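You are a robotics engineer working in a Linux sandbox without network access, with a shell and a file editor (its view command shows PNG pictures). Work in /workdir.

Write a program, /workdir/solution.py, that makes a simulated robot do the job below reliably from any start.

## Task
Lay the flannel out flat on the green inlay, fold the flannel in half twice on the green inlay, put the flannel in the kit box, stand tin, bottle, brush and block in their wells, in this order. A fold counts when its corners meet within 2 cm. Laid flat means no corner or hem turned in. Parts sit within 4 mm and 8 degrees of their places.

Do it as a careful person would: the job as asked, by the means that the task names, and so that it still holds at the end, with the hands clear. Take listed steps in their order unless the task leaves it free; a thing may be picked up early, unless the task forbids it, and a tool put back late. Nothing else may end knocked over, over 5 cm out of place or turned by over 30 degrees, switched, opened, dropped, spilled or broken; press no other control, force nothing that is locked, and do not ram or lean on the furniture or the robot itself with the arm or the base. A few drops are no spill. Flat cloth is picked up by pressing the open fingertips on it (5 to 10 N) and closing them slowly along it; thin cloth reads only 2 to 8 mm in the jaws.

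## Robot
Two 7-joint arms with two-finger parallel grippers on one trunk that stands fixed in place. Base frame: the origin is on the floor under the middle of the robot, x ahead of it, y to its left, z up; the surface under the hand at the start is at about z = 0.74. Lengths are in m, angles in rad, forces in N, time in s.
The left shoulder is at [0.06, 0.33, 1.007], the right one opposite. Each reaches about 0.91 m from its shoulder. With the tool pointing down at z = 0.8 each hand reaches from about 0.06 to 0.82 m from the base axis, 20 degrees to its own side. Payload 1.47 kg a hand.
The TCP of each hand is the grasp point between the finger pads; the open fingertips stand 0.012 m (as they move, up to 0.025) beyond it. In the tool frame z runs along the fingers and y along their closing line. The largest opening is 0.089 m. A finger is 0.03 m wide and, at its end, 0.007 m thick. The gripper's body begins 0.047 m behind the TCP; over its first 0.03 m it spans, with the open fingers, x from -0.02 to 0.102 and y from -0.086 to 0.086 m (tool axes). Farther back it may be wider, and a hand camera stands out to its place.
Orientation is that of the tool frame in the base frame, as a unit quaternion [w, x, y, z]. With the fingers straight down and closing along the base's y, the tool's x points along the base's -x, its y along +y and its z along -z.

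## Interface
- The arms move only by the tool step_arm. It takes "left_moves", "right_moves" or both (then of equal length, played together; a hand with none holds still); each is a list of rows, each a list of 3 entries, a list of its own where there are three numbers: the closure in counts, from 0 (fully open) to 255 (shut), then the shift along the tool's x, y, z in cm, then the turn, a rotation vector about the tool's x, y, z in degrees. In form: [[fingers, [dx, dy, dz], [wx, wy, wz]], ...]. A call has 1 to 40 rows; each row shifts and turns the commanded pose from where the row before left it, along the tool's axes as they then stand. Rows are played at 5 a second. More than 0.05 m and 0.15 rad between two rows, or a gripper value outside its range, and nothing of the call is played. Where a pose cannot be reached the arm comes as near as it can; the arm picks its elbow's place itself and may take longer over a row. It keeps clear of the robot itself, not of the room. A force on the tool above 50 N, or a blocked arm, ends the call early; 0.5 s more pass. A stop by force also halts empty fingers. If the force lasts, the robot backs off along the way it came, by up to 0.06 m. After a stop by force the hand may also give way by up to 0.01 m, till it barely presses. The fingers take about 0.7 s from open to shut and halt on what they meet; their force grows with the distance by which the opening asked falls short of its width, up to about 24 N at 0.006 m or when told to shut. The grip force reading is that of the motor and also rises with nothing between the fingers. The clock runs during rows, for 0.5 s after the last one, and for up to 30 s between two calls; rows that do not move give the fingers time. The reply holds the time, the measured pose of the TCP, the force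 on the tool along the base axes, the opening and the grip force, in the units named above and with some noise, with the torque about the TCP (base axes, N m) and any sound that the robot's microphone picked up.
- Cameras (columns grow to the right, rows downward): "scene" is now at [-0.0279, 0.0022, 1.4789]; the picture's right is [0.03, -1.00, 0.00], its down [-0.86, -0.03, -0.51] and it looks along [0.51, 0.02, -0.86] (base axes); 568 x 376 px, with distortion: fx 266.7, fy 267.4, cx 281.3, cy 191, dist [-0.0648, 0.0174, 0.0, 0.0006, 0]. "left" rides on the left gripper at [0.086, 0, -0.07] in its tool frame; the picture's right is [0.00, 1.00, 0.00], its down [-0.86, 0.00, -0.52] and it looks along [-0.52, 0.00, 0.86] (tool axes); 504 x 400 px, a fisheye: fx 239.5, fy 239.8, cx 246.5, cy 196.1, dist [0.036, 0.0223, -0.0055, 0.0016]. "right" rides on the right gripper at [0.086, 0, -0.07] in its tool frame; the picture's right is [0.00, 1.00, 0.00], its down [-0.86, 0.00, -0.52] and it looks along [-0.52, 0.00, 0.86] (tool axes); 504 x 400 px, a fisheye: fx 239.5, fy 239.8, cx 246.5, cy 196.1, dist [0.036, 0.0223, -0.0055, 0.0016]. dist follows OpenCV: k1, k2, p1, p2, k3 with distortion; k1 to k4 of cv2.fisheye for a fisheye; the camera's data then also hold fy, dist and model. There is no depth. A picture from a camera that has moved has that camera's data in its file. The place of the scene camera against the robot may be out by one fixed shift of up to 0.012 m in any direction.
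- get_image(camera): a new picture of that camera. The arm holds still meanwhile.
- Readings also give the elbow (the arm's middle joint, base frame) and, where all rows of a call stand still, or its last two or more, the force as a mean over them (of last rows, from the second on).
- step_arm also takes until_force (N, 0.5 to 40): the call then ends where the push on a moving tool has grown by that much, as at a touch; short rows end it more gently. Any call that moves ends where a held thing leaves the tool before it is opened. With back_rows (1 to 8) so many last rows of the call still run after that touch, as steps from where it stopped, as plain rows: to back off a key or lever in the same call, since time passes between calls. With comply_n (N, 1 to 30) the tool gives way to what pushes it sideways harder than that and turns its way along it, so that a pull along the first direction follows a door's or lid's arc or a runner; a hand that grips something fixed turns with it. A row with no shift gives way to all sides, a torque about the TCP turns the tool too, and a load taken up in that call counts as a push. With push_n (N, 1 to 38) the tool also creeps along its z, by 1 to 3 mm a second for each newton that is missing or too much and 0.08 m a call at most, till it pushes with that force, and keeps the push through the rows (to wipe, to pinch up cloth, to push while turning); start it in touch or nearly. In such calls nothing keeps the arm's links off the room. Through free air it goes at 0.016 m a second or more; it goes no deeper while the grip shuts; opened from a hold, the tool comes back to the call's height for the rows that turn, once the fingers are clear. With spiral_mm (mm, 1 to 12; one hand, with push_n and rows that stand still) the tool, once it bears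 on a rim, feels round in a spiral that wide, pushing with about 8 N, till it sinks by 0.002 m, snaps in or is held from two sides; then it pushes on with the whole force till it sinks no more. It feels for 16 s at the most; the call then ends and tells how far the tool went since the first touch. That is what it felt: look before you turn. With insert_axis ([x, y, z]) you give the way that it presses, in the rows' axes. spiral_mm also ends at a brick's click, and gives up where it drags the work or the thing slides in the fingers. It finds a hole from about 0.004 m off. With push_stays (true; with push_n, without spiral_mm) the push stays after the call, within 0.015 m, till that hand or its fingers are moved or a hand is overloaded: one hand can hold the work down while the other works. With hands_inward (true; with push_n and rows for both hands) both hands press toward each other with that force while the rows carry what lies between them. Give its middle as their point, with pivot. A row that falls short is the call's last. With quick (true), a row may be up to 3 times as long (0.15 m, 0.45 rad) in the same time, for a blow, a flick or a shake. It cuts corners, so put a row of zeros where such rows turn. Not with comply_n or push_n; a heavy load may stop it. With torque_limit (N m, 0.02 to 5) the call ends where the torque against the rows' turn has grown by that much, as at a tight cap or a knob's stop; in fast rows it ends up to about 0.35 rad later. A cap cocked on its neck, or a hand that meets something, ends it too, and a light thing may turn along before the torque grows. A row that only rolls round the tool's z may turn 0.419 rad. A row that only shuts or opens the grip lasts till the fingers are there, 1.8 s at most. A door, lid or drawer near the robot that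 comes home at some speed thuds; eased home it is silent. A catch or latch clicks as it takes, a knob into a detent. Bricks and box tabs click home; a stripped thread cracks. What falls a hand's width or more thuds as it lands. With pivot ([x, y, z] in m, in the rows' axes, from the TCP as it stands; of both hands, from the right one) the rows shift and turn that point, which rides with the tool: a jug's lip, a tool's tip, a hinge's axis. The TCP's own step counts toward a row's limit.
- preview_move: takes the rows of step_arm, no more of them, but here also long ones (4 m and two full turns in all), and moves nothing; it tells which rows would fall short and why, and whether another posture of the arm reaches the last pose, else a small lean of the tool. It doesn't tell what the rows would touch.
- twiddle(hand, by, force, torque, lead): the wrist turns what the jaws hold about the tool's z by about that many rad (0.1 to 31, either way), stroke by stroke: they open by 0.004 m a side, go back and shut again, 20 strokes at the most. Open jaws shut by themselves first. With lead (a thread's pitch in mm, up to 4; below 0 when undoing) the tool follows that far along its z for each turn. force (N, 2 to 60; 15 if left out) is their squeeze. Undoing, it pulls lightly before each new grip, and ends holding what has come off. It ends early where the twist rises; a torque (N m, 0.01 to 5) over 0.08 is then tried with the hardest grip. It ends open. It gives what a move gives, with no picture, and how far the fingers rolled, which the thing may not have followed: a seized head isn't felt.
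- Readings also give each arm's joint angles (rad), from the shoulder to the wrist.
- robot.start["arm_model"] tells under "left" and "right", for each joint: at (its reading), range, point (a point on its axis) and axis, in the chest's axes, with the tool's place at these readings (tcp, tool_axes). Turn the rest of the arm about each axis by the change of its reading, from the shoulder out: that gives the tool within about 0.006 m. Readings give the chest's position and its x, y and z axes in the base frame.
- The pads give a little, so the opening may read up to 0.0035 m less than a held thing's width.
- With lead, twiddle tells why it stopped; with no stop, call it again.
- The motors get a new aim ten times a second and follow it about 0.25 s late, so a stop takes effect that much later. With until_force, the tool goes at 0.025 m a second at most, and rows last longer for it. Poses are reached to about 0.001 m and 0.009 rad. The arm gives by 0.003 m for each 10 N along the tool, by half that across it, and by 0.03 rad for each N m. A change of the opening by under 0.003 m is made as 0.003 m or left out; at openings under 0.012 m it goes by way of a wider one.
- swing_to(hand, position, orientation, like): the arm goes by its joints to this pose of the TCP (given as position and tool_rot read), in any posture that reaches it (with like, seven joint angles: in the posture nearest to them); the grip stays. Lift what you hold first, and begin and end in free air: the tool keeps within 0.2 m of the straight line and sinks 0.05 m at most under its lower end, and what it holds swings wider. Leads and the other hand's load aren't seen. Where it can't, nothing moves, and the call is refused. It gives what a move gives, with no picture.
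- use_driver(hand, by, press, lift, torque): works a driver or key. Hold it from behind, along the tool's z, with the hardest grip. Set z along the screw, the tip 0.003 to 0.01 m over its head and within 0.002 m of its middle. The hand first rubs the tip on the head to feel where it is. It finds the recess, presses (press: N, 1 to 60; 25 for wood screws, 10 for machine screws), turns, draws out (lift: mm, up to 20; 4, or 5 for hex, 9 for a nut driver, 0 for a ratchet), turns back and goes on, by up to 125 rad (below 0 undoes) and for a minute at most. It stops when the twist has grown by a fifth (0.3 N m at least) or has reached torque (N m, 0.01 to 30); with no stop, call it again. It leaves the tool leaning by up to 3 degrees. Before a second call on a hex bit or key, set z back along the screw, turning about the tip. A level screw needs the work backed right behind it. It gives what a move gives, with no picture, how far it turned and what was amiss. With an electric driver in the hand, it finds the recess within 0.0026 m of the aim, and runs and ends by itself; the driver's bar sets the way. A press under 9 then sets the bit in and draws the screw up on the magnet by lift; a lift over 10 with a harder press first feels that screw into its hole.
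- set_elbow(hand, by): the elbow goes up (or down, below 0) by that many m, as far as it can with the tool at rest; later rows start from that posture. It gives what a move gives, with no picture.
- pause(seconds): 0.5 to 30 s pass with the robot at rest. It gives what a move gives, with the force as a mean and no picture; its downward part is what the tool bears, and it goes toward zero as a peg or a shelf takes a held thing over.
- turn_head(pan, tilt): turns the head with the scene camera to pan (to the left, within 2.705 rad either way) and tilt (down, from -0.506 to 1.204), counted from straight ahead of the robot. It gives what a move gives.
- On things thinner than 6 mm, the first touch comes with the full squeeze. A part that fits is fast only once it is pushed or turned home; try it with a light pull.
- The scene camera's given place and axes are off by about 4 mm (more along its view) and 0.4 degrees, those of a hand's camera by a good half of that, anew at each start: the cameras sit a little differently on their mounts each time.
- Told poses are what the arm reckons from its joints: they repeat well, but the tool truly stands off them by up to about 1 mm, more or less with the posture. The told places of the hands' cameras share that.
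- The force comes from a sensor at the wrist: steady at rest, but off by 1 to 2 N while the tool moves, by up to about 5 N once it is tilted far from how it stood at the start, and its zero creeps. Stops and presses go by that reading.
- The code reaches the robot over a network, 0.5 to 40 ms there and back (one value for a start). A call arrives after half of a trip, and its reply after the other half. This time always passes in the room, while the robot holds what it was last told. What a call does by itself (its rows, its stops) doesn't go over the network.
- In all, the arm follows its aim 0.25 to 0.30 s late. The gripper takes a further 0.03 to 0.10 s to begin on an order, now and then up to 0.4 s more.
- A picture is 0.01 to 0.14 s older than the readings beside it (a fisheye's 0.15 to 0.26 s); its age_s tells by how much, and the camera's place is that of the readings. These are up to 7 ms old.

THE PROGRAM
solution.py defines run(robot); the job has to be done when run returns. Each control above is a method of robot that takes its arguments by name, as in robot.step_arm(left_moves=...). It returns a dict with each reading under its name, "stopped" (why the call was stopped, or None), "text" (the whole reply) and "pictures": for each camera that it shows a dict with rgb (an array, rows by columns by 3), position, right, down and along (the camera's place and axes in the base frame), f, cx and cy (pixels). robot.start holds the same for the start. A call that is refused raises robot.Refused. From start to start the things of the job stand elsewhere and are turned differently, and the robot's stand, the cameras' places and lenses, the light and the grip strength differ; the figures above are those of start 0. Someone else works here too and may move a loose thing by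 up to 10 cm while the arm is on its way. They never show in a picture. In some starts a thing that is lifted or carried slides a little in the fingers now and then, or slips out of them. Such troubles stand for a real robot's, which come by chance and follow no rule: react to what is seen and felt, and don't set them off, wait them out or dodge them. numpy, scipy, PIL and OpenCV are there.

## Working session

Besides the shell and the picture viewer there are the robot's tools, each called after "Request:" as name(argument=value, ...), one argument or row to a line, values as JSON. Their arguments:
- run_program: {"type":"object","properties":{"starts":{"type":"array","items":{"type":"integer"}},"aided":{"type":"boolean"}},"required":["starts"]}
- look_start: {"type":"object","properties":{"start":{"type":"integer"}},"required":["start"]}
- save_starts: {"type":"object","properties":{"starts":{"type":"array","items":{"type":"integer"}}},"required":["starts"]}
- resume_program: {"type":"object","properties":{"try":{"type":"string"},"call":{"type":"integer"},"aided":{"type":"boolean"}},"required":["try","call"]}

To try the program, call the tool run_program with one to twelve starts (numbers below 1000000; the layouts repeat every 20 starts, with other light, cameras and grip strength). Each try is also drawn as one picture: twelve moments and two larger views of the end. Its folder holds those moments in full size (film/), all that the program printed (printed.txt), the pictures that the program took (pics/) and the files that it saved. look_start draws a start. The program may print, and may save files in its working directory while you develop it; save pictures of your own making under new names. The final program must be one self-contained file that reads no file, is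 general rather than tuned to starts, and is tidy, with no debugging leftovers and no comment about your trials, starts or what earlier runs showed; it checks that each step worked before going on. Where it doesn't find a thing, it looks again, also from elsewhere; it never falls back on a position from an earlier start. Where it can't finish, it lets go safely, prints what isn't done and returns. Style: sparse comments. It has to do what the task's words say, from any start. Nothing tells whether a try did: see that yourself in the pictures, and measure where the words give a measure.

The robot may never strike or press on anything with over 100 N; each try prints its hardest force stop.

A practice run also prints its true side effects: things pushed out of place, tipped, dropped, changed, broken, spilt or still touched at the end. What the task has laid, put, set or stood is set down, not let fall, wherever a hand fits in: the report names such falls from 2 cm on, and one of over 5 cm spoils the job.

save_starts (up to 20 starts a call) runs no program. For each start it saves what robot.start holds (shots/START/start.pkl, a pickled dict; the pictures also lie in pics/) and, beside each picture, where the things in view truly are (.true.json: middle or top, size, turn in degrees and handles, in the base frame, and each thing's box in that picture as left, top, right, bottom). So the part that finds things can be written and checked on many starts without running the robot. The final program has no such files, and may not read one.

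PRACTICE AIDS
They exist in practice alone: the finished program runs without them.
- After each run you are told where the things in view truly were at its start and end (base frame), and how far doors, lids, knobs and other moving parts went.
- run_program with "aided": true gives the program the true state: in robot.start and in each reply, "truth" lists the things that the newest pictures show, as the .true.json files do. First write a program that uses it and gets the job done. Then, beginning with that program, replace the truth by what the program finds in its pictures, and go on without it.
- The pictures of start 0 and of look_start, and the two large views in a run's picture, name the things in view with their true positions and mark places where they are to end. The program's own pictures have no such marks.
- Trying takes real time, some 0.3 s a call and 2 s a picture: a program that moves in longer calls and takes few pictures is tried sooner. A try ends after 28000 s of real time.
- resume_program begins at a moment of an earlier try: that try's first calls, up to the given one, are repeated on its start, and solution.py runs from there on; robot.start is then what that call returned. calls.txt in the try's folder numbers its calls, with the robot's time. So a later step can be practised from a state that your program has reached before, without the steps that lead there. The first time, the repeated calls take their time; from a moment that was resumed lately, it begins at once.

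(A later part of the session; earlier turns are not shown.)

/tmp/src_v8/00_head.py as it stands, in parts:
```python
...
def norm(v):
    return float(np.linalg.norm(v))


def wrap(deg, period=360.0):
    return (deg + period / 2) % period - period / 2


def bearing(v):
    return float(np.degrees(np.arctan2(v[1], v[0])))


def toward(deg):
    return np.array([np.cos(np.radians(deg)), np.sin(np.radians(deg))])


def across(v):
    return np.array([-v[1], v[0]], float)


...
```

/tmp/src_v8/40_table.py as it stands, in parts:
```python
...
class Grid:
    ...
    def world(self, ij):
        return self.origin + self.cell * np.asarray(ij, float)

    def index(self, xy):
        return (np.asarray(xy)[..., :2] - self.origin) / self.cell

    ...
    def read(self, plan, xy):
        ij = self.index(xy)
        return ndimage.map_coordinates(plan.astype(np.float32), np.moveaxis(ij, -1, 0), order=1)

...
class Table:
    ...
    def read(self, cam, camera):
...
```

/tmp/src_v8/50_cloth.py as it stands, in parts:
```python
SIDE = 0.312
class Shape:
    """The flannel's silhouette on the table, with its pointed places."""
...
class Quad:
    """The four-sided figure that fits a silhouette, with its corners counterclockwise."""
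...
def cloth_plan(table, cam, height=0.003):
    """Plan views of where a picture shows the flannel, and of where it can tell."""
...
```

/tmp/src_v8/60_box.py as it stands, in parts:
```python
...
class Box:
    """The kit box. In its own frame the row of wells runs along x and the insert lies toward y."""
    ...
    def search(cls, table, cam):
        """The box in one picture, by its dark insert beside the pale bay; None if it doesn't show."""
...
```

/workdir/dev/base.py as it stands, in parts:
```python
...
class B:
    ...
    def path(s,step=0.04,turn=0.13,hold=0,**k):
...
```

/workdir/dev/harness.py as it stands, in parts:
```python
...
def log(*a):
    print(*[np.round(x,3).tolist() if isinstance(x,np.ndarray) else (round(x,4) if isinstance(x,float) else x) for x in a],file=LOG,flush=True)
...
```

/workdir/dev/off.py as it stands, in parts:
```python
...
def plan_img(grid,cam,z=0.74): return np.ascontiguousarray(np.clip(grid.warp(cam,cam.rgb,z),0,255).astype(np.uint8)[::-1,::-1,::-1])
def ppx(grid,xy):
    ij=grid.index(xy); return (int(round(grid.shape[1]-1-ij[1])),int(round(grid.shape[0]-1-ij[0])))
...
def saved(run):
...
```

```bash
cd /workdir; cat /tmp/ib.py; python /tmp/ib.py '065_*'; grep -h -B1 -A1 "^INBOX" runs/06[25]_start*/log.txt runs/06[6-9]_start*/log.txt runs/070*/log.txt | grep -E "VIEW|NOTE box|C box|INBOX" | cut -c1-170
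```

```text
exec(open('/workdir/dev/off.py').read())
ims=[];lb=[]
for run in sum([sorted(glob.glob('runs/'+g)) for g in sys.argv[1].split(',')],[]):
    L=open(run+'/log.txt').read().split('\n')
    for i,l in enumerate(L):
        if l.startswith('INBOX'):
            v=[x for x in L[:i] if x.startswith('VIEW')]; n=int(v[-1].split()[1]); n0=int(v[-2].split()[1])
            if float(l.split('[')[1].split(',')[1][:-1])>0.2: continue
            t,rd=saved(run)
            for nn in (n0,n):
                c=rd(nn); s=Shape(t.grid,cloth_plan(t,c,0.012)[0])
                box=Box(*pickle.load(open(run+'/state.pkl','rb'))['box']); bay=box.world(Box.BAY) if nn==n else s.mid
                g=Grid(bay-0.13,bay+0.13,0.0007); im=plan_img(g,c,0.754 if nn==n else .748)
                for k,q in enumerate(c.C): cv2.circle(im,ppx(g,q),3,(0,0,255),1); cv2.putText(im,str(k),np.add(ppx(g,q),4),0,0.4,(255,0,0))
                for q in s.line: cv2.circle(im,ppx(g,q),0,(0,0,0),1)
                ims.append(im); lb.append(run[5:]+' top %.3f yaw %d'%(c.fl['top_z'],box.yaw))
sheet(ims,4,'/tmp/a.png',lb,1)
VIEW 274 area 0.22 sides [160, 135, 158, 130] diag [219, 195] blunt 8 stray 9 | open 0.21 d [12, 21, 16, 5, 16, 15] 
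INBOX False [0.108, 0.093]
NOTE box xy 17 3d 21 [[-4, 3, 13], [-4, -6, 21], [12, 2, 9], [-5, 2, 8]] False
VIEW 255 area 0.24 sides [154, 151, 145, 159] diag [218, 212] blunt 4 stray 3 | open 0.25 d [31, 22, 19, 25, 14, 18] 
INBOX True [0.088, 0.091]
NOTE box xy 23 3d 31 [[-11, 6, 8], [12, 2, 28], [-9, 1, 21], [7, -10, 16]] True
VIEW 165 area 0.25 sides [150, 153, 162, 149] diag [226, 208] blunt 8 stray 6 | open 0.25 d [1, 15, 14, 3, 15, 4] 
INBOX True [0.1, 0.094]
NOTE box xy 15 3d 15 [[-4, -1, 13], [-4, -1, 14], [10, 4, 9], [-2, -3, 11]] True
VIEW 159 area 0.24 sides [157, 144, 147, 165] diag [219, 214] blunt 11 stray 8 | open 0.25 d [18, 13, 5, 14, 19, 13] 
INBOX True [0.091, 0.093]
NOTE box xy 17 3d 19 [[9, 6, 18], [4, -7, 7], [-8, -1, 11], [-5, 2, 13]] True
VIEW 259 area 0.25 sides [162, 156, 148, 155] diag [223, 216] blunt 5 stray 3 | open 0.25 d [19, 24, 69, 71, 9, 56] 
INBOX False [0.121, 0.364]
NOTE box xy 70 3d 71 [[-18, 12, 3], [-11, -6, 1], [-12, 18, 1], [42, -25, 1]] False
VIEW 271 area 0.25 sides [160, 157, 149, 154] diag [222, 215] blunt 4 stray 3 | open 0.25 d [19, 24, 69, 71, 9, 56] 
INBOX False [0.121, 0.364]
NOTE box xy 70 3d 71 [[-18, 12, 3], [-11, -6, 1], [-12, 18, 1], [42, -25, 1]] False
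VIEW 290 area 0.23 sides [168, 157, 151, 121] diag [217, 204] blunt 8 stray 8 | open 0.23 d [19, 30, 62, 57, 16, 46] 
INBOX True [0.09, 0.092]
NOTE box xy 62 3d 62 [[-14, 7, 17], [-9, -10, 9], [-13, 20, 7], [36, -18, 7]] True
VIEW 214 area 0.24 sides [161, 131, 155, 156] diag [221, 205] blunt 5 stray 5 | open 0.24 d [14, 14, 15, 5, 19, 13] 
INBOX True [0.091, 0.088]
NOTE box xy 19 3d 19 [[-6, -4, 19], [-2, 1, 7], [9, 7, 14], [-1, -3, 19]] True
VIEW 151 area 0.21 sides [161, 131, 162, 116] diag [212, 194] blunt 15 stray 11 | open 0.21 d [37, 5, 25, 32, 34, 29] 
INBOX False [0.096, 0.104]
NOTE box xy 36 3d 37 [[13, 20, 18], [-4, -12, 9], [-3, -10, 13], [-7, 1, 35]] False
VIEW 190 area 0.24 sides [150, 144, 155, 158] diag [207, 222] blunt 8 stray 11 | open 0.24 d [4, 18, 22, 11, 17, 12] 
INBOX False [0.161, 0.448]
NOTE box xy 14 3d 22 [[-5, -2, 9], [-3, -5, 10], [4, 7, 21], [3, -1, 1]] False
VIEW 201 area 0.24 sides [152, 145, 154, 158] diag [208, 222] blunt 7 stray 9 | open 0.24 d [4, 18, 22, 11, 17, 12] 
INBOX False [0.162, 0.449]
NOTE box xy 14 3d 22 [[-5, -2, 9], [-3, -5, 10], [4, 7, 21], [3, -1, 1]] False
VIEW 212 area 0.24 sides [149, 145, 154, 158] diag [207, 221] blunt 7 stray 9 | open 0.24 d [4, 18, 22, 11, 17, 12] 
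INBOX False [0.162, 0.449]
NOTE box xy 14 3d 22 [[-5, -2, 9], [-3, -5, 10], [4, 7, 21], [3, -1, 1]] False
VIEW 433 area 0.23 sides [161, 148, 144, 148] diag [209, 215] blunt 11 stray 12 | open 0.24 d [27, 5, 10, 33, 30, 8] 
INBOX True [0.085, 0.089]
NOTE box xy 32 3d 33 [[-19, -11, 16], [4, 3, 12], [7, 4, 16], [9, 5, 6]] True
VIEW 154 area 0.22 sides [201, 105, 115, 212] diag [236, 192] blunt 46 stray 25 | open 0.2 d [87, 23, 46, 21, 66, 68] 
INBOX False [0.129, 0.089]
NOTE box xy 85 3d 87 [[29, 31, 19], [-25, -35, 40], [-17, -15, 33], [13, 18, 19]] False
VIEW 177 area 0.22 sides [150, 120, 159, 155] diag [219, 191] blunt 7 stray 7 | open 0.23 d [8, 14, 5, 13, 18, 12] 
INBOX True [0.089, 0.086]
NOTE box xy 18 3d 18 [[6, 7, 9], [6, -1, 7], [-7, -5, 10], [-5, 0, 11]] True
VIEW 278 area 0.20 sides [158, 100, 149, 150] diag [208, 184] blunt 6 stray 11 | open 0.21 d [11, 14, 16, 11, 19, 2] 
INBOX True [0.088, 0.094]
NOTE box xy 16 3d 19 [[2, 3, 20], [2, 2, 9], [-8, -7, 7], [4, 3, 9]] True
VIEW 189 area 0.24 sides [179, 165, 150, 129] diag [242, 193] blunt 16 stray 14 | open 0.24 d [21, 13, 28, 18, 26, 32] 
INBOX True [0.106, 0.094]
NOTE box xy 32 3d 32 [[8, -8, 18], [6, 12, 11], [-7, 11, 9], [-7, -16, 12]] True
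VIEW 254 area 0.22 sides [164, 105, 160, 164] diag [219, 198] blunt 12 stray 7 | open 0.23 d [15, 6, 10, 14, 10, 13] 
INBOX True [0.094, 0.081]
NOTE box xy 15 3d 15 [[-5, -7, 10], [-2, 8, 8], [-2, 2, 9], [8, -1, 8]] True
VIEW 182 area 0.22 sides [112, 173, 158, 149] diag [206, 211] blunt 11 stray 7 | open 0.22 d [72, 71, 11, 17, 26, 65] 
INBOX True [0.105, 0.097]
NOTE box xy 72 3d 72 [[9, 22, 13], [11, -50, 11], [-16, 16, 12], [-5, 13, 12]] True
C box xy 32 [[335, -66, 14], [324, -77, 15], [313, -63, 11], [308, -83, 24]] top 0.782 
INBOX True [0.108, 0.092]
C box xy 21 [[344, -70, 19], [337, -77, 16], [323, -69, 13], [336, -66, 10]] top 0.774 
INBOX True [0.095, 0.086]
C box xy 61 [[354, -65, 9], [382, -83, 10], [414, -55, 15], [411, -63, 9]] top 0.774 
INBOX True [0.108, 0.103]
C box xy 82 [[325, -86, 11], [306, -108, 11], [332, -101, 7], [383, -136, 7]] top 0.775 
INBOX True [0.106, 0.1]
C box xy 19 [[347, -61, 15], [344, -71, 14], [340, -52, 14], [343, -60, 8]] top 0.782 
INBOX True [0.08, 0.1]
```

View /tmp/a.png

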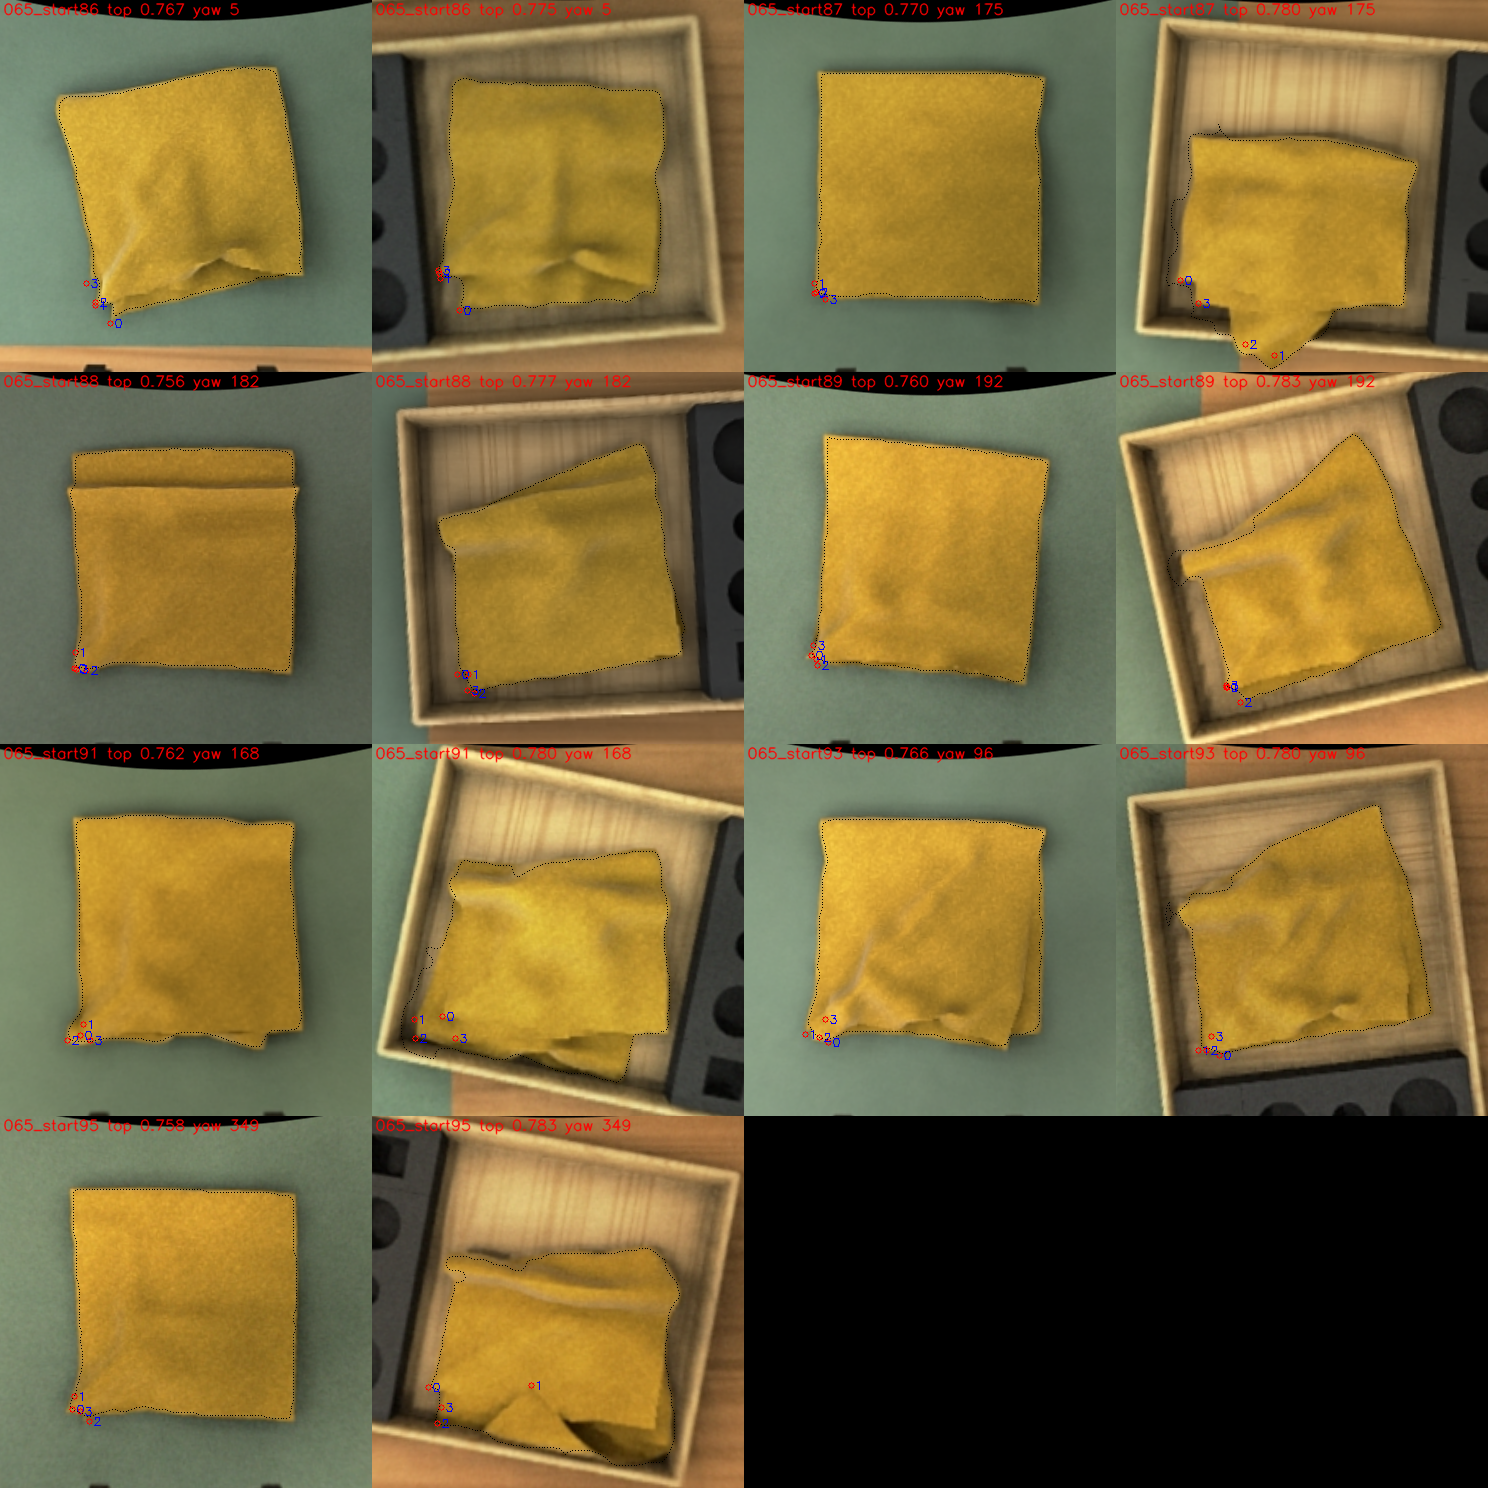

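```bash
cd /workdir; python - <<'E'
import pickle,glob,numpy as np
from scipy.spatial.transform import Rotation as Ro
for f in sorted(glob.glob('runs/06[6-8]_start47/p*laid.pkl')+glob.glob('runs/070*/p*laid.pkl')+glob.glob('runs/070*/p009*.pkl')):
    d=pickle.load(open(f,'rb'))['last']
    for h in('left','right'):
        w,x,y,z=d[h+'_tool_rot']; R=Ro.from_quat([x,y,z,w]).as_matrix(); print(f[5:],h,d[h+'_position'],'xz %.2f yz %.2f'%(R[2,0],R[2,1]),R[:,1].round(2))
E
grep -E "^# (5|6|7|8|1[0-6]) " runs/067_start47/log.txt runs/070_start47/log.txt | cut -c1-220; for n in 88 89 93; do grep -A8 "NOTE bunch" runs/065_start$n/log.txt | grep "^#" | cut -c1-200; done; grep -n "def fingertip" -A5 src/*.py
```

```text
066_start47/p013_laid.pkl left [0.3974, -0.0896, 0.7813] xz -0.26 yz 0.00 [ 1.   -0.09  0.  ]
066_start47/p013_laid.pkl right [0.39, -0.2025, 0.7824] xz -0.26 yz 0.00 [-1.    0.08  0.  ]
067_start47/p016_laid.pkl left [0.4332, -0.095, 0.783] xz -0.26 yz 0.00 [ 1.   -0.08  0.  ]
067_start47/p016_laid.pkl right [0.4233, -0.2035, 0.7832] xz -0.26 yz -0.01 [-1.    0.09 -0.01]
068_start47/p016_laid.pkl left [0.4594, -0.0963, 0.7822] xz -0.26 yz -0.00 [ 1.   -0.08 -0.  ]
068_start47/p016_laid.pkl right [0.4506, -0.2074, 0.7825] xz -0.26 yz 0.00 [-1.    0.09  0.  ]
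070_start47/p009_pinched.pkl left [0.5084, 0.2049, 0.802] xz -0.26 yz 0.00 [ 1. -0.  0.]
070_start47/p009_pinched.pkl right [0.5084, 0.0917, 0.8009] xz -0.26 yz -0.01 [-1.   -0.   -0.01]
070_start47/p014_laid.pkl left [0.4183, -0.0935, 0.7971] xz -0.26 yz -0.00 [ 1.   -0.08 -0.  ]
070_start47/p014_laid.pkl right [0.4095, -0.2032, 0.7971] xz -0.25 yz -0.00 [-1.    0.08 -0.  ]
runs/067_start47/log.txt:# 5 step_arm  t=232.7 (7)   l [0.4976, 0.2059, 0.7696] F[0.1, 0.2, -0.1] w0.0624/0.1 r [0.498, 0.0909, 0.7695] F[-0.8, -0.6, 1.0] w0.0624/0.3
runs/067_start47/log.txt:# 6 step_arm  t=235.7 (28)   l [0.5023, 0.204, 0.7701] F[2.4, -0.3, 10.3] w0.0248/2.3 r [0.5023, 0.0947, 0.7704] F[1.3, -0.8, 11.2] w0.0231/2.3
runs/067_start47/log.txt:# 7 step_arm  t=236.6 (9)   l [0.4973, 0.2042, 0.7716] F[0.5, -0.2, 1.2] w0.0239/0.4 r [0.4984, 0.0932, 0.7711] F[0.6, -0.5, 2.3] w0.0225/0.7
runs/067_start47/log.txt:# 8 step_arm  t=242.5 (47)   l [0.4975, 0.2044, 0.8011] F[-0.2, -0.1, 0.2] w0.0076/15.0 r [0.4978, 0.0927, 0.7999] F[-0.4, -0.8, -0.8] w0.0053/6.0
runs/067_start47/log.txt:# 10 get_image right t=None (2)  
runs/067_start47/log.txt:# 11 step_arm  t=246.6 (46)   l [0.293, -0.0838, 0.9399] F[0.3, -0.3, 0.3] w0.0076/14.2 r [0.2838, -0.1934, 0.9365] F[-0.6, -0.6, -0.3] w0.0053/5.7
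runs/067_start47/log.txt:# 12 get_image left t=None (2)  
runs/067_start47/log.txt:# 13 step_arm  t=249.3 (34)   l [0.4407, -0.0958, 0.8156] F[0.0, 0.1, 0.0] w0.0076/15.6 r [0.4333, -0.2063, 0.8169] F[-0.2, -0.8, -0.2] w0.0048/5.6
runs/067_start47/log.txt:# 14 get_image left t=None (2)  
runs/067_start47/log.txt:# 15 step_arm  t=251.9 (28)   l [0.4332, -0.095, 0.783] F[0.3, 0.0, 1.7] w0.0076/15.2 r [0.4233, -0.2035, 0.7832] F[0.0, -0.9, 2.4] w0.0044/20.8
runs/067_start47/log.txt:# 16 get_image left t=None (2)  
runs/070_start47/log.txt:# 5 step_arm  t=232.7 (6)   l [0.5087, 0.2062, 0.7694] F[0.0, -0.1, 0.0] w0.0624/0.1 r [0.5082, 0.0905, 0.7699] F[-0.6, -0.7, -0.1] w0.0619/0.0
runs/070_start47/log.txt:# 6 step_arm  t=235.2 (23)   l [0.5097, 0.204, 0.7694] F[-1.6, 0.0, 10.3] w0.0239/2.5 r [0.5109, 0.0937, 0.7708] F[0.0, -0.3, 10.1] w0.0239/1.8
runs/070_start47/log.txt:# 7 step_arm  t=236.1 (8)   l [0.5081, 0.2048, 0.7721] F[0.0, -0.2, 0.0] w0.0229/0.2 r [0.5082, 0.0923, 0.7716] F[0.4, -0.7, 1.2] w0.0231/0.5
runs/070_start47/log.txt:# 8 step_arm  t=242.6 (60)   l [0.5084, 0.2049, 0.802] F[0.1, -0.5, 0.1] w0.0053/21.2 r [0.5084, 0.0917, 0.8009] F[-0.4, -0.3, -0.4] w0.0048/20.8
runs/070_start47/log.txt:# 10 get_image right t=None (2)  
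runs/070_start47/log.txt:# 11 step_arm  t=246.6 (49)   l [0.2923, -0.0834, 0.939] F[0.4, 0.3, 0.1] w0.0053/20.9 r [0.2825, -0.1933, 0.938] F[-0.7, -0.6, -0.1] w0.0048/21.3
runs/070_start47/log.txt:# 12 step_arm  t=249.2 (37)   l [0.3948, -0.0897, 0.8075] F[-0.1, -0.8, 0.0] w0.0053/21.0 r [0.3864, -0.2025, 0.8093] F[-0.4, 0.1, -0.4] w0.0048/21.0
runs/070_start47/log.txt:# 13 step_arm  t=250.9 (19)   l [0.4183, -0.0935, 0.7971] F[-0.1, 0.0, 0.1] w0.0053/20.9 r [0.4095, -0.2032, 0.7971] F[0.3, -0.6, 0.0] w0.0048/21.2
runs/070_start47/log.txt:# 14 get_image left t=None (2)  
runs/070_start47/log.txt:# 15 step_arm  t=255.0 (44)   l [0.4488, -0.1007, 0.7769] F[0.1, 0.1, -0.1] w0.0655/0.1 r [0.4408, -0.1992, 0.7725] F[-0.5, -0.3, -0.1] w0.0655/0.2
runs/070_start47/log.txt:# 16 step_arm  t=256.1 (5)   l [0.4489, -0.1008, 0.8572] F[0.1, 0.1, 0.2] w0.0655/0.1 r [0.4413, -0.2002, 0.8534] F[0.0, -1.3, 0.0] w0.0655/0.1
# 169 step_arm  t=312.1 (50)   l [0.3134, -0.0957, 0.9384] F[-0.6, -0.6, -0.3] w0.01/21.5 r [0.3188, -0.2081, 0.9362] F[0.4, 0.6, 0.3] w0.0072/2.9
# 170 get_image right t=None (2)  
# 171 step_arm  t=321.9 (97)   l [0.4245, -0.0883, 0.783] F[-0.3, -0.6, 0.9] w0.01/21.4 r [0.4306, -0.2003, 0.7825] F[-0.3, 1.0, 2.4] w0.0075/4.4
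# 172 step_arm  t=326.0 (45)   l [0.46, -0.0914, 0.7687] F[-1.7, -0.3, 7.4] w0.0747/2.5 r [0.4657, -0.1938, 0.7687] F[-0.9, 0.0, 6.3] w0.0744/2.1
# 173 step_arm  t=327.1 (9)   l [0.4596, -0.0905, 0.8454] F[0.2, -0.1, 0.0] w0.0736/0.0 r [0.4645, -0.1944, 0.8461] F[0.2, 0.5, -0.2] w0.0736/0.0
# 270 step_arm  t=520.9 (57)   l [0.3231, -0.0954, 0.9369] F[-0.7, 0.2, -0.4] w0.0047/27.5 r [0.3461, -0.2022, 0.9374] F[-0.1, 0.9, 0.3] w0.0036/28.0
# 271 get_image right t=None (2)  
# 272 get_image left t=None (11)  
# 273 step_arm  t=531.4 (125)   l [0.4321, -0.071, 0.7828] F[-0.3, -0.3, 0.3] w0.0047/27.7 r [0.457, -0.1792, 0.7834] F[-0.2, 0.7, 0.0] w0.0036/28.2
# 274 step_arm  t=535.5 (47)   l [0.4676, -0.0689, 0.7692] F[-1.9, 0.2, 6.6] w0.0751/3.0 r [0.4908, -0.1667, 0.768] F[-2.0, 0.7, 7.8] w0.0728/3.2
# 275 step_arm  t=536.8 (5) stopped in row 2 (right hand): the held thing left the tool; the commanded pose is now the measured one  l [0.4671, -0.0686, 0.8449] F[-0.2, -0.2, -0.2] w0.0744/0.0 r [0.48
# 246 step_arm  t=432.6 (60)   l [0.2924, -0.097, 0.9393] F[-0.1, 0.1, 0.3] w0.0049/21.1 r [0.3046, -0.205, 0.9397] F[0.7, 0.2, -0.6] w0.0034/20.7
# 247 get_image right t=None (2)  
# 248 get_image left t=None (9)  
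# 249 step_arm  t=443.5 (120)   l [0.4111, -0.0821, 0.7851] F[-0.8, 0.4, 6.2] w0.0053/21.0 r [0.4234, -0.1918, 0.7817] F[0.1, -0.1, 0.0] w0.0034/20.7
# 250 step_arm  t=447.6 (44)   l [0.4444, -0.0799, 0.7718] F[-0.3, 0.6, 0.4] w0.0741/0.4 r [0.4582, -0.1842, 0.7687] F[0.2, -0.1, 0.5] w0.0718/0.7
# 251 step_arm  t=449.1 (6)   l [0.4445, -0.0793, 0.852] F[-0.4, 0.3, 0.1] w0.0741/0.1 r [0.4575, -0.1845, 0.8488] F[0.6, -0.2, -0.2] w0.0749/0.0
src/30_rig.py:12:def fingertip(opening):
src/30_rig.py-13-    """How far the fingertips stand beyond the TCP."""
src/30_rig.py-14-    return float(np.interp(opening, [0.03, 0.045, 0.06, 0.075, 0.0887], [0.025, 0.0235, 0.021, 0.0172, 0.012]))
src/30_rig.py-15-
src/30_rig.py-16-
src/30_rig.py-17-def finger_balls(opening):
```

```bash
cd /workdir; cat dev/off.py; python - <<'E'
import glob,re
rows=[]
for f in sorted(glob.glob('runs/0[56]*_start*/log.txt')):
    L=open(f).read().split('\n'); prev=None
    V=[l for l in L if l.startswith('VIEW')]
    for i,l in enumerate(V):
        m=re.search(r'area ([\d.]+) .*d \[(.*?)\]',l)
        if m and 0.44<float(m[1])<0.58 and i and float(V[i-1].split()[3])>0.9:
            d=sorted(map(int,m[2].split(',')))
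            if d[1]<70: rows.append((d[1],d[0],f[5:16],l[5:l.index('|')],'<-',V[i-1][V[i-1].index('sides'):V[i-1].index('|')],V[i-1].split('NR')[-1]))
for r in sorted(rows): print(*r)
E
```

```text
import glob
for f in sorted(glob.glob('/workdir/src/*.py')): exec(open(f).read())
exec(open('/workdir/dev/tools.py').read().replace("exec(open('/workdir/dev/cam.py').read())",""))
class Fake:
    Refused=Exception
    def __init__(s,i): s.start=pickle.load(open(f'/workdir/shots/{i}/start.pkl','rb'))
    def get_image(s,camera): return {'pictures':s.start['pictures']}
def plan_img(grid,cam,z=0.74): return np.ascontiguousarray(np.clip(grid.warp(cam,cam.rgb,z),0,255).astype(np.uint8)[::-1,::-1,::-1])
def ppx(grid,xy):
    ij=grid.index(xy); return (int(round(grid.shape[1]-1-ij[1])),int(round(grid.shape[0]-1-ij[0])))
def plans(pattern,cols,G=None,scale=1,path='/tmp/a.png',tags=None):
    "ortho views of saved pictures with true corners"
    ims=[];lb=[]
    for run in sorted(glob.glob(pattern),key=lambda s:int(s.split('start')[-1])):
        n=int(run.split('start')[-1]); g=np.array(truth(n%20)['green inlay']['top'][:2]); grid=Grid(g-[0.27,0.27],g+[0.25,0.29],0.002); row=[]
        for f,d in pk(run+'/p*.pkl'):
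            tag=f.split('_')[-1][:-4]
            if tags and not any(tag.startswith(x) for x in tags): continue
            c=Cam(d['pic']); im=plan_img(grid,c)
            if tag=='taut': im=cv2.resize(c.rgb[:,60:460,::-1],grid.shape[::-1])
            else:
              for x in d['truth'] or []:
                if x['name']=='flannel':
                    for k,p in enumerate(x['own_corners']): cv2.circle(im,ppx(grid,p),4,(0,0,255),1); cv2.putText(im,str(k),np.add(ppx(grid,p),4),0,0.4,(255,0,0))
            row.append((im,f.split('start')[1][:-4] if tag!='start' else str(n)))
        row=row[:cols]; row+=[(np.zeros((9,9,3),np.uint8),'')]*(cols-len(row))
        ims+=[r[0] for r in row]; lb+=[r[1] for r in row]
    return ims,lb
def replay(run):
    "table with calibration from a survey run, and a reader of its pictures"
    n=int(run.split('start')[-1])%20; f=Fake(n); rig=Rig(f); t=Table(rig); t.survey(t.read(Cam(f.start['pictures']['scene']),'scene'))
    def rd(d):
        rig.now=d['last']; return t.read(Cam(d['pic']),d['cam'])
    t.fit_mounts([(d['cam'],rd(d)) for f,d in pk(run+'/p*_cal*.pkl')])
    return t,rd
def saved(run):
    "table with the run's saved calibration, and a reader of its pictures"
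    n=int(run.split('start')[-1])%20; f=Fake(n); rig=Rig(f); t=Table(rig); t.survey(t.read(Cam(f.start['pictures']['scene']),'scene'))
    t.__dict__.update(pickle.load(open(run+'/state.pkl','rb'))['table'])
    def rd(k):
        d=pickle.load(open(glob.glob(run+'/p%03d_*.pkl'%k)[0],'rb')); rig.now=d['last']; c=t.read(Cam(d['pic']),d['cam'])
        x=[x for x in d['truth'] or [] if x['name']=='flannel']; c.C=np.array(x[0]['own_corners']) if x else None; c.fl=x and x[0]; c.last=d['last']; return c
    return t,rd
3 1 062_start72 232 area 0.51 sides [156, 311, 156, 315] diag [351, 348] blunt 2 stray 3  <- sides [310, 316, 309, 309] diag [440, 439] blunt 6 stray 4   [6, 2, 6, 4]
4 2 062_start75 123 area 0.51 sides [157, 315, 157, 311] diag [353, 347] blunt 8 stray 5  <- sides [313, 312, 314, 307] diag [436, 445] blunt 6 stray 11   [7, 2, 3, 10]
5 2 065_start87 115 area 0.50 sides [316, 157, 313, 151] diag [354, 347] blunt 11 stray 8  <- sides [311, 312, 310, 313] diag [442, 439] blunt 4 stray 5   [1, 5, 2, 6]
5 3 065_start95 141 area 0.51 sides [314, 153, 315, 159] diag [352, 351] blunt 10 stray 8  <- sides [313, 314, 313, 305] diag [436, 443] blunt 8 stray 11   [1, 13, 5, 0]
5 4 053_start65 168 area 0.51 sides [318, 159, 315, 154] diag [351, 356] blunt 12 stray 11  <- sides [310, 314, 315, 304] diag [437, 442] blunt 4 stray 11   [1, 11, 1, 2]
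6 4 062_start80 125 area 0.51 sides [316, 156, 313, 155] diag [351, 351] blunt 3 stray 2  <- sides [313, 313, 312, 309] diag [442, 439] blunt 3 stray 5   [0, 5, 6, 2]
7 3 065_start88 135 area 0.52 sides [156, 313, 157, 318] diag [350, 355] blunt 5 stray 3  <- sides [315, 314, 312, 314] diag [446, 442] blunt 3 stray 3   [0, 0, 2, 4]
7 4 065_start84 156 area 0.52 sides [315, 159, 313, 157] diag [350, 354] blunt 3 stray 3  <- sides [312, 313, 315, 312] diag [446, 439] blunt 4 stray 3   [6, 4, 5, 5]
7 6 053_start61 101 area 0.51 sides [157, 308, 157, 316] diag [348, 351] blunt 5 stray 3  <- sides [312, 311, 310, 308] diag [440, 438] blunt 4 stray 4   [3, 1, 4, 4]
8 5 062_start79 172 area 0.52 sides [159, 315, 158, 315] diag [353, 351] blunt 4 stray 2  <- sides [310, 316, 315, 309] diag [443, 440] blunt 4 stray 6   [4, 5, 1, 2]
8 5 065_start92 158 area 0.53 sides [157, 319, 159, 321] diag [358, 355] blunt 4 stray 3  <- sides [317, 315, 317, 312] diag [446, 446] blunt 4 stray 3   [1, 0, 2, 1]
9 1 065_start89 228 area 0.51 sides [155, 313, 156, 309] diag [346, 349] blunt 4 stray 3  <- sides [303, 310, 306, 312] diag [434, 437] blunt 2 stray 8   [3, 7, 2, 4]
9 5 062_start81 127 area 0.51 sides [314, 155, 310, 158] diag [349, 349] blunt 3 stray 3  <- sides [311, 311, 310, 312] diag [441, 439] blunt 3 stray 3   [3, 3, 3, 3]
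9 5 062_start82 109 area 0.52 sides [314, 156, 315, 157] diag [354, 350] blunt 4 stray 2  <- sides [313, 313, 314, 312] diag [444, 442] blunt 4 stray 3   [1, 2, 3, 3]
9 7 053_start60 114 area 0.51 sides [314, 156, 316, 157] diag [355, 348] blunt 10 stray 7  <- sides [312, 311, 312, 313] diag [444, 439] blunt 4 stray 5   [3, 2, 1, 4]
10 7 053_start70 138 area 0.53 sides [321, 158, 318, 159] diag [355, 358] blunt 8 stray 6  <- sides [311, 315, 317, 306] diag [439, 443] blunt 6 stray 11   [4, 12, 7, 1]
10 8 053_start63 125 area 0.51 sides [309, 156, 315, 156] diag [349, 349] blunt 5 stray 3  <- sides [309, 309, 309, 311] diag [441, 434] blunt 3 stray 5   [0, 3, 4, 5]
10 8 065_start91 139 area 0.52 sides [157, 312, 155, 320] diag [349, 355] blunt 8 stray 5  <- sides [309, 303, 309, 310] diag [436, 434] blunt 3 stray 11   [0, 11, 3, 5]
10 9 053_start62 130 area 0.52 sides [155, 312, 156, 321] diag [353, 352] blunt 4 stray 4  <- sides [311, 317, 314, 308] diag [444, 440] blunt 3 stray 7   [6, 10, 9, 2]
11 9 053_start67 151 area 0.51 sides [154, 312, 159, 318] diag [350, 353] blunt 10 stray 6  <- sides [307, 312, 316, 310] diag [444, 435] blunt 5 stray 4   [3, 0, 4, 5]
13 1 062_start83 114 area 0.52 sides [156, 315, 158, 316] diag [353, 352] blunt 4 stray 3  <- sides [309, 313, 317, 316] diag [445, 442] blunt 4 stray 6   [3, 1, 6, 1]
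13 7 062_start76 117 area 0.51 sides [312, 156, 314, 155] diag [354, 345] blunt 3 stray 3  <- sides [308, 318, 311, 308] diag [444, 436] blunt 6 stray 5   [3, 5, 2, 5]
15 7 065_start93 203 area 0.50 sides [152, 305, 155, 320] diag [356, 340] blunt 11 stray 7  <- sides [311, 307, 303, 304] diag [433, 433] blunt 4 stray 9   [4, 4, 2, 13]
16 10 065_start86 375 area 0.51 sides [154, 309, 156, 318] diag [350, 349] blunt 8 stray 5  <- sides [305, 310, 305, 303] diag [430, 435] blunt 5 stray 11   [2, 1, 5, 12]
19 11 062_start73 208 area 0.52 sides [320, 157, 315, 156] diag [351, 356] blunt 11 stray 8  <- sides [305, 311, 316, 308] diag [437, 440] blunt 7 stray 13   [10, 6, 2, 6]
22 14 065_start85 136 area 0.51 sides [310, 157, 312, 154] diag [351, 344] blunt 7 stray 10  <- sides [304, 309, 311, 303] diag [433, 435] blunt 7 stray 10   [9, 6, 0, 1]
23 4 062_start77 224 area 0.51 sides [156, 311, 156, 314] diag [352, 346] blunt 6 stray 4  <- sides [311, 305, 310, 309] diag [434, 439] blunt 6 stray 4   [6, 4, 5, 3]
24 20 053_start68 132 area 0.51 sides [310, 152, 315, 157] diag [354, 344] blunt 5 stray 3  <- sides [316, 310, 306, 311] diag [444, 435] blunt 7 stray 6   [9, 1, 6, 4]
28 11 065_start90 140 area 0.50 sides [144, 316, 162, 314] diag [354, 346] blunt 9 stray 6  <- sides [308, 309, 305, 312] diag [434, 439] blunt 6 stray 7   [5, 4, 6, 7]
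29 11 053_start69 162 area 0.51 sides [312, 159, 306, 153] diag [343, 349] blunt 3 stray 8  <- sides [304, 307, 311, 306] diag [439, 430] blunt 7 stray 8   [5, 6, 5, 3]
38 11 065_start86 256 area 0.51 sides [152, 316, 160, 310] diag [352, 348] blunt 5 stray 5  <- sides [307, 301, 310, 312] diag [441, 429] blunt 8 stray 11   [5, 3, 12, 14]
```

```bash
cd /workdir; cat > /tmp/bh.py <<'E'
exec(open('/workdir/dev/off.py').read())
for run in sorted(glob.glob('runs/062_start*')+glob.glob('runs/065_start*')+glob.glob('runs/06[6-9]_start47')+glob.glob('runs/070_start47')):
    L=open(run+'/log.txt').read().split('\n')
    for i,l in enumerate(L):
        if l.startswith('INBOX'):
            v=[x for x in L[:i] if x.startswith('VIEW')]; n=int(v[-1].split()[1])
            if float(l.split('[')[1].split(',')[1][:-1])>0.2: continue
            base=run if os.path.exists(run+'/state.pkl') else 'runs/048_start47'
            if base!=run:
                import shutil; shutil.copy(base+'/state.pkl',run+'/state.pkl')
            t,rd=saved(run); c=rd(n); s=Shape(t.grid,cloth_plan(t,c,0.012)[0])
            b=[x for x in L[:i] if x.startswith('BOX')]
            box=Box(*pickle.load(open(run+'/state.pkl','rb'))['box'])
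            if b: box=Box(np.array(eval(b[-1].split('BOX ')[1].split(']')[0]+']')),float(b[-1].split(']')[1].split()[0]),box.z)
            on=toward(wrap(box.yaw-85,90)-5); u=(s.line-box.world(Box.BAY))@on; w=(s.line-box.world(Box.BAY))@across(on)
            q=Quad(s); k=int(np.argmax(q.outward@toward(bearing(on)+135)))
            print(run[5:],'xy %.0f'%(1e3*max(norm((a-b)[:2]) for a in c.C for b in c.C)),'u',np.round(1e3*np.percentile(u,[2,98])),'w',np.round(1e3*np.percentile(w,[2,98])),'gap %.0f'%(1e3*q.gaps[k]),'near %.0f left %.0f'%(1e3*q.sides[k],1e3*q.sides[k-1]),'area %.3f'%(s.area/SIDE**2),'half',Box.BAY_HALF)
t,rd=saved('runs/065_start84'); print(t.grid.cell)
E
python /tmp/bh.py 2>&1 | tail -30; grep -n -B4 "^MOVED" runs/065_start84/log.txt | cut -c1-150
```

```text
062_start72 xy 17 u [-108.   50.] w [-77.  89.] gap 7 near 160 left 130 area 0.221 half [0.1   0.097]
062_start73 xy 23 u [-82.  89.] w [-87.  77.] gap 4 near 154 left 159 area 0.244 half [0.1   0.097]
062_start75 xy 15 u [-98.  73.] w [-93.  69.] gap 8 near 162 left 153 area 0.247 half [0.1   0.097]
062_start76 xy 17 u [-71.  89.] w [-92.  76.] gap 7 near 165 left 147 area 0.245 half [0.1   0.097]
062_start77 xy 62 u [-85.  78.] w [-91.  80.] gap 5 near 168 left 121 area 0.230 half [0.1   0.097]
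062_start79 xy 19 u [-83.  86.] w [-90.  79.] gap 3 near 155 left 131 area 0.237 half [0.1   0.097]
062_start82 xy 36 u [-104.   27.] w [-85.  92.] gap 8 near 161 left 116 area 0.206 half [0.1   0.097]
065_start86 xy 32 u [-83.  79.] w [-78.  85.] gap 11 near 148 left 161 area 0.235 half [0.1   0.097]
065_start87 xy 85 u [-126.   33.] w [-78.  89.] gap 1 near 115 left 105 area 0.220 half [0.1   0.097]
065_start88 xy 18 u [-88.  74.] w [-84.  81.] gap 7 near 159 left 120 area 0.219 half [0.1   0.097]
065_start89 xy 16 u [-87.  73.] w [-84.  92.] gap 3 near 149 left 100 area 0.200 half [0.1   0.097]
065_start91 xy 32 u [-105.   66.] w [-88.  93.] gap 7 near 179 left 129 area 0.242 half [0.1   0.097]
065_start93 xy 15 u [-78.  78.] w [-83.  92.] gap 2 near 160 left 105 area 0.222 half [0.1   0.097]
065_start95 xy 72 u [-104.   46.] w [-97.  78.] gap 6 near 173 left 112 area 0.224 half [0.1   0.097]
066_start47 xy 32 u [-107.   47.] w [-85.  90.] gap 2 near 164 left 157 area 0.228 half [0.1   0.097]
067_start47 xy 21 u [-93.  83.] w [-85.  77.] gap 4 near 166 left 172 area 0.256 half [0.1   0.097]
068_start47 xy 61 u [-61. 106.] w [-79. 101.] gap 12 near 162 left 161 area 0.250 half [0.1   0.097]
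069_start47 xy 82 u [-104.   69.] w [-99.  77.] gap 8 near 167 left 149 area 0.274 half [0.1   0.097]
070_start47 xy 19 u [-78.  65.] w [-79.  98.] gap 4 near 180 left 133 area 0.221 half [0.1   0.097]
0.002
235-# 181 step_arm  t=336.0 (2)   r [0.3251, -0.2858, 0.9523] F[0.3, -0.1, 0.1] w0.0888/0.1
236-# 182 get_image right t=None (1)  
237-# 183 step_arm  t=339.0 (5)   l [0.5071, 0.1691, 0.8651] F[-0.3, 0.3, 0.3] w0.0617/0.1 r [0.5044, 0.0534, 0.8618] F[0.4, 0.2, -0.1] w0.0617/0.1
238-# 184 get_image left t=None (1)  
239:MOVED
--
252-# 192 step_arm  t=350.1 (3)   r [0.3245, -0.2849, 0.9519] F[0.7, 0.0, 0.1] w0.0884/0.1
253-# 193 get_image right t=None (1)  
254-# 194 step_arm  t=353.1 (5)   l [0.5073, 0.1692, 0.8638] F[-0.1, 0.4, 0.5] w0.062/0.2 r [0.505, 0.0512, 0.8642] F[0.3, -0.1, -0.2] w0.0624/0.2
255-# 195 get_image left t=None (1)  
256:MOVED
--
269-# 203 step_arm  t=364.7 (4)   r [0.3244, -0.2855, 0.9529] F[0.4, 0.2, 0.2] w0.0888/0.1
270-# 204 get_image right t=None (1)  
271-# 205 step_arm  t=367.7 (6)   l [0.5073, 0.1676, 0.8647] F[-0.2, 0.4, 0.6] w0.0617/0.1 r [0.5042, 0.0529, 0.8628] F[0.1, 0.1, -0.3] w0.062/0.2
272-# 206 get_image left t=None (1)  
273:MOVED
```

```bash
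cd /workdir; cat > /tmp/mv.py <<'E'
exec(open('/workdir/dev/off.py').read())
t,rd=saved('runs/065_start84'); L=open('runs/065_start84/log.txt').read().split('\n')
n=[int(l.split()[1]) for l in L if l.startswith('VIEW') and int(l.split()[1])<184][-1]
s=Shape(t.grid,cloth_plan(t,rd(n),0.006)[0]); c=rd(184); m,k=cloth_plan(t,c,0.008)
im=plan_img(t.grid,c,0.748); o=im.copy(); f=lambda a:a[::-1,::-1]
o[f(s.mask&~m&k)]=(0,0,255); o[f(m&~s.mask&k)]=(255,0,0); o[f(~k)]//=3
x,y=ppx(t.grid,s.mid); cr=lambda a:cv2.resize(a[y-80:y+80,x-80:x+80],(500,500))
cv2.imwrite('/tmp/a.png',np.hstack([cr(im),cr(o),cv2.resize(c.rgb[:,:,::-1].astype(np.uint8),(630,500))]))
E
python /tmp/mv.py
```

```text
(no output)
```

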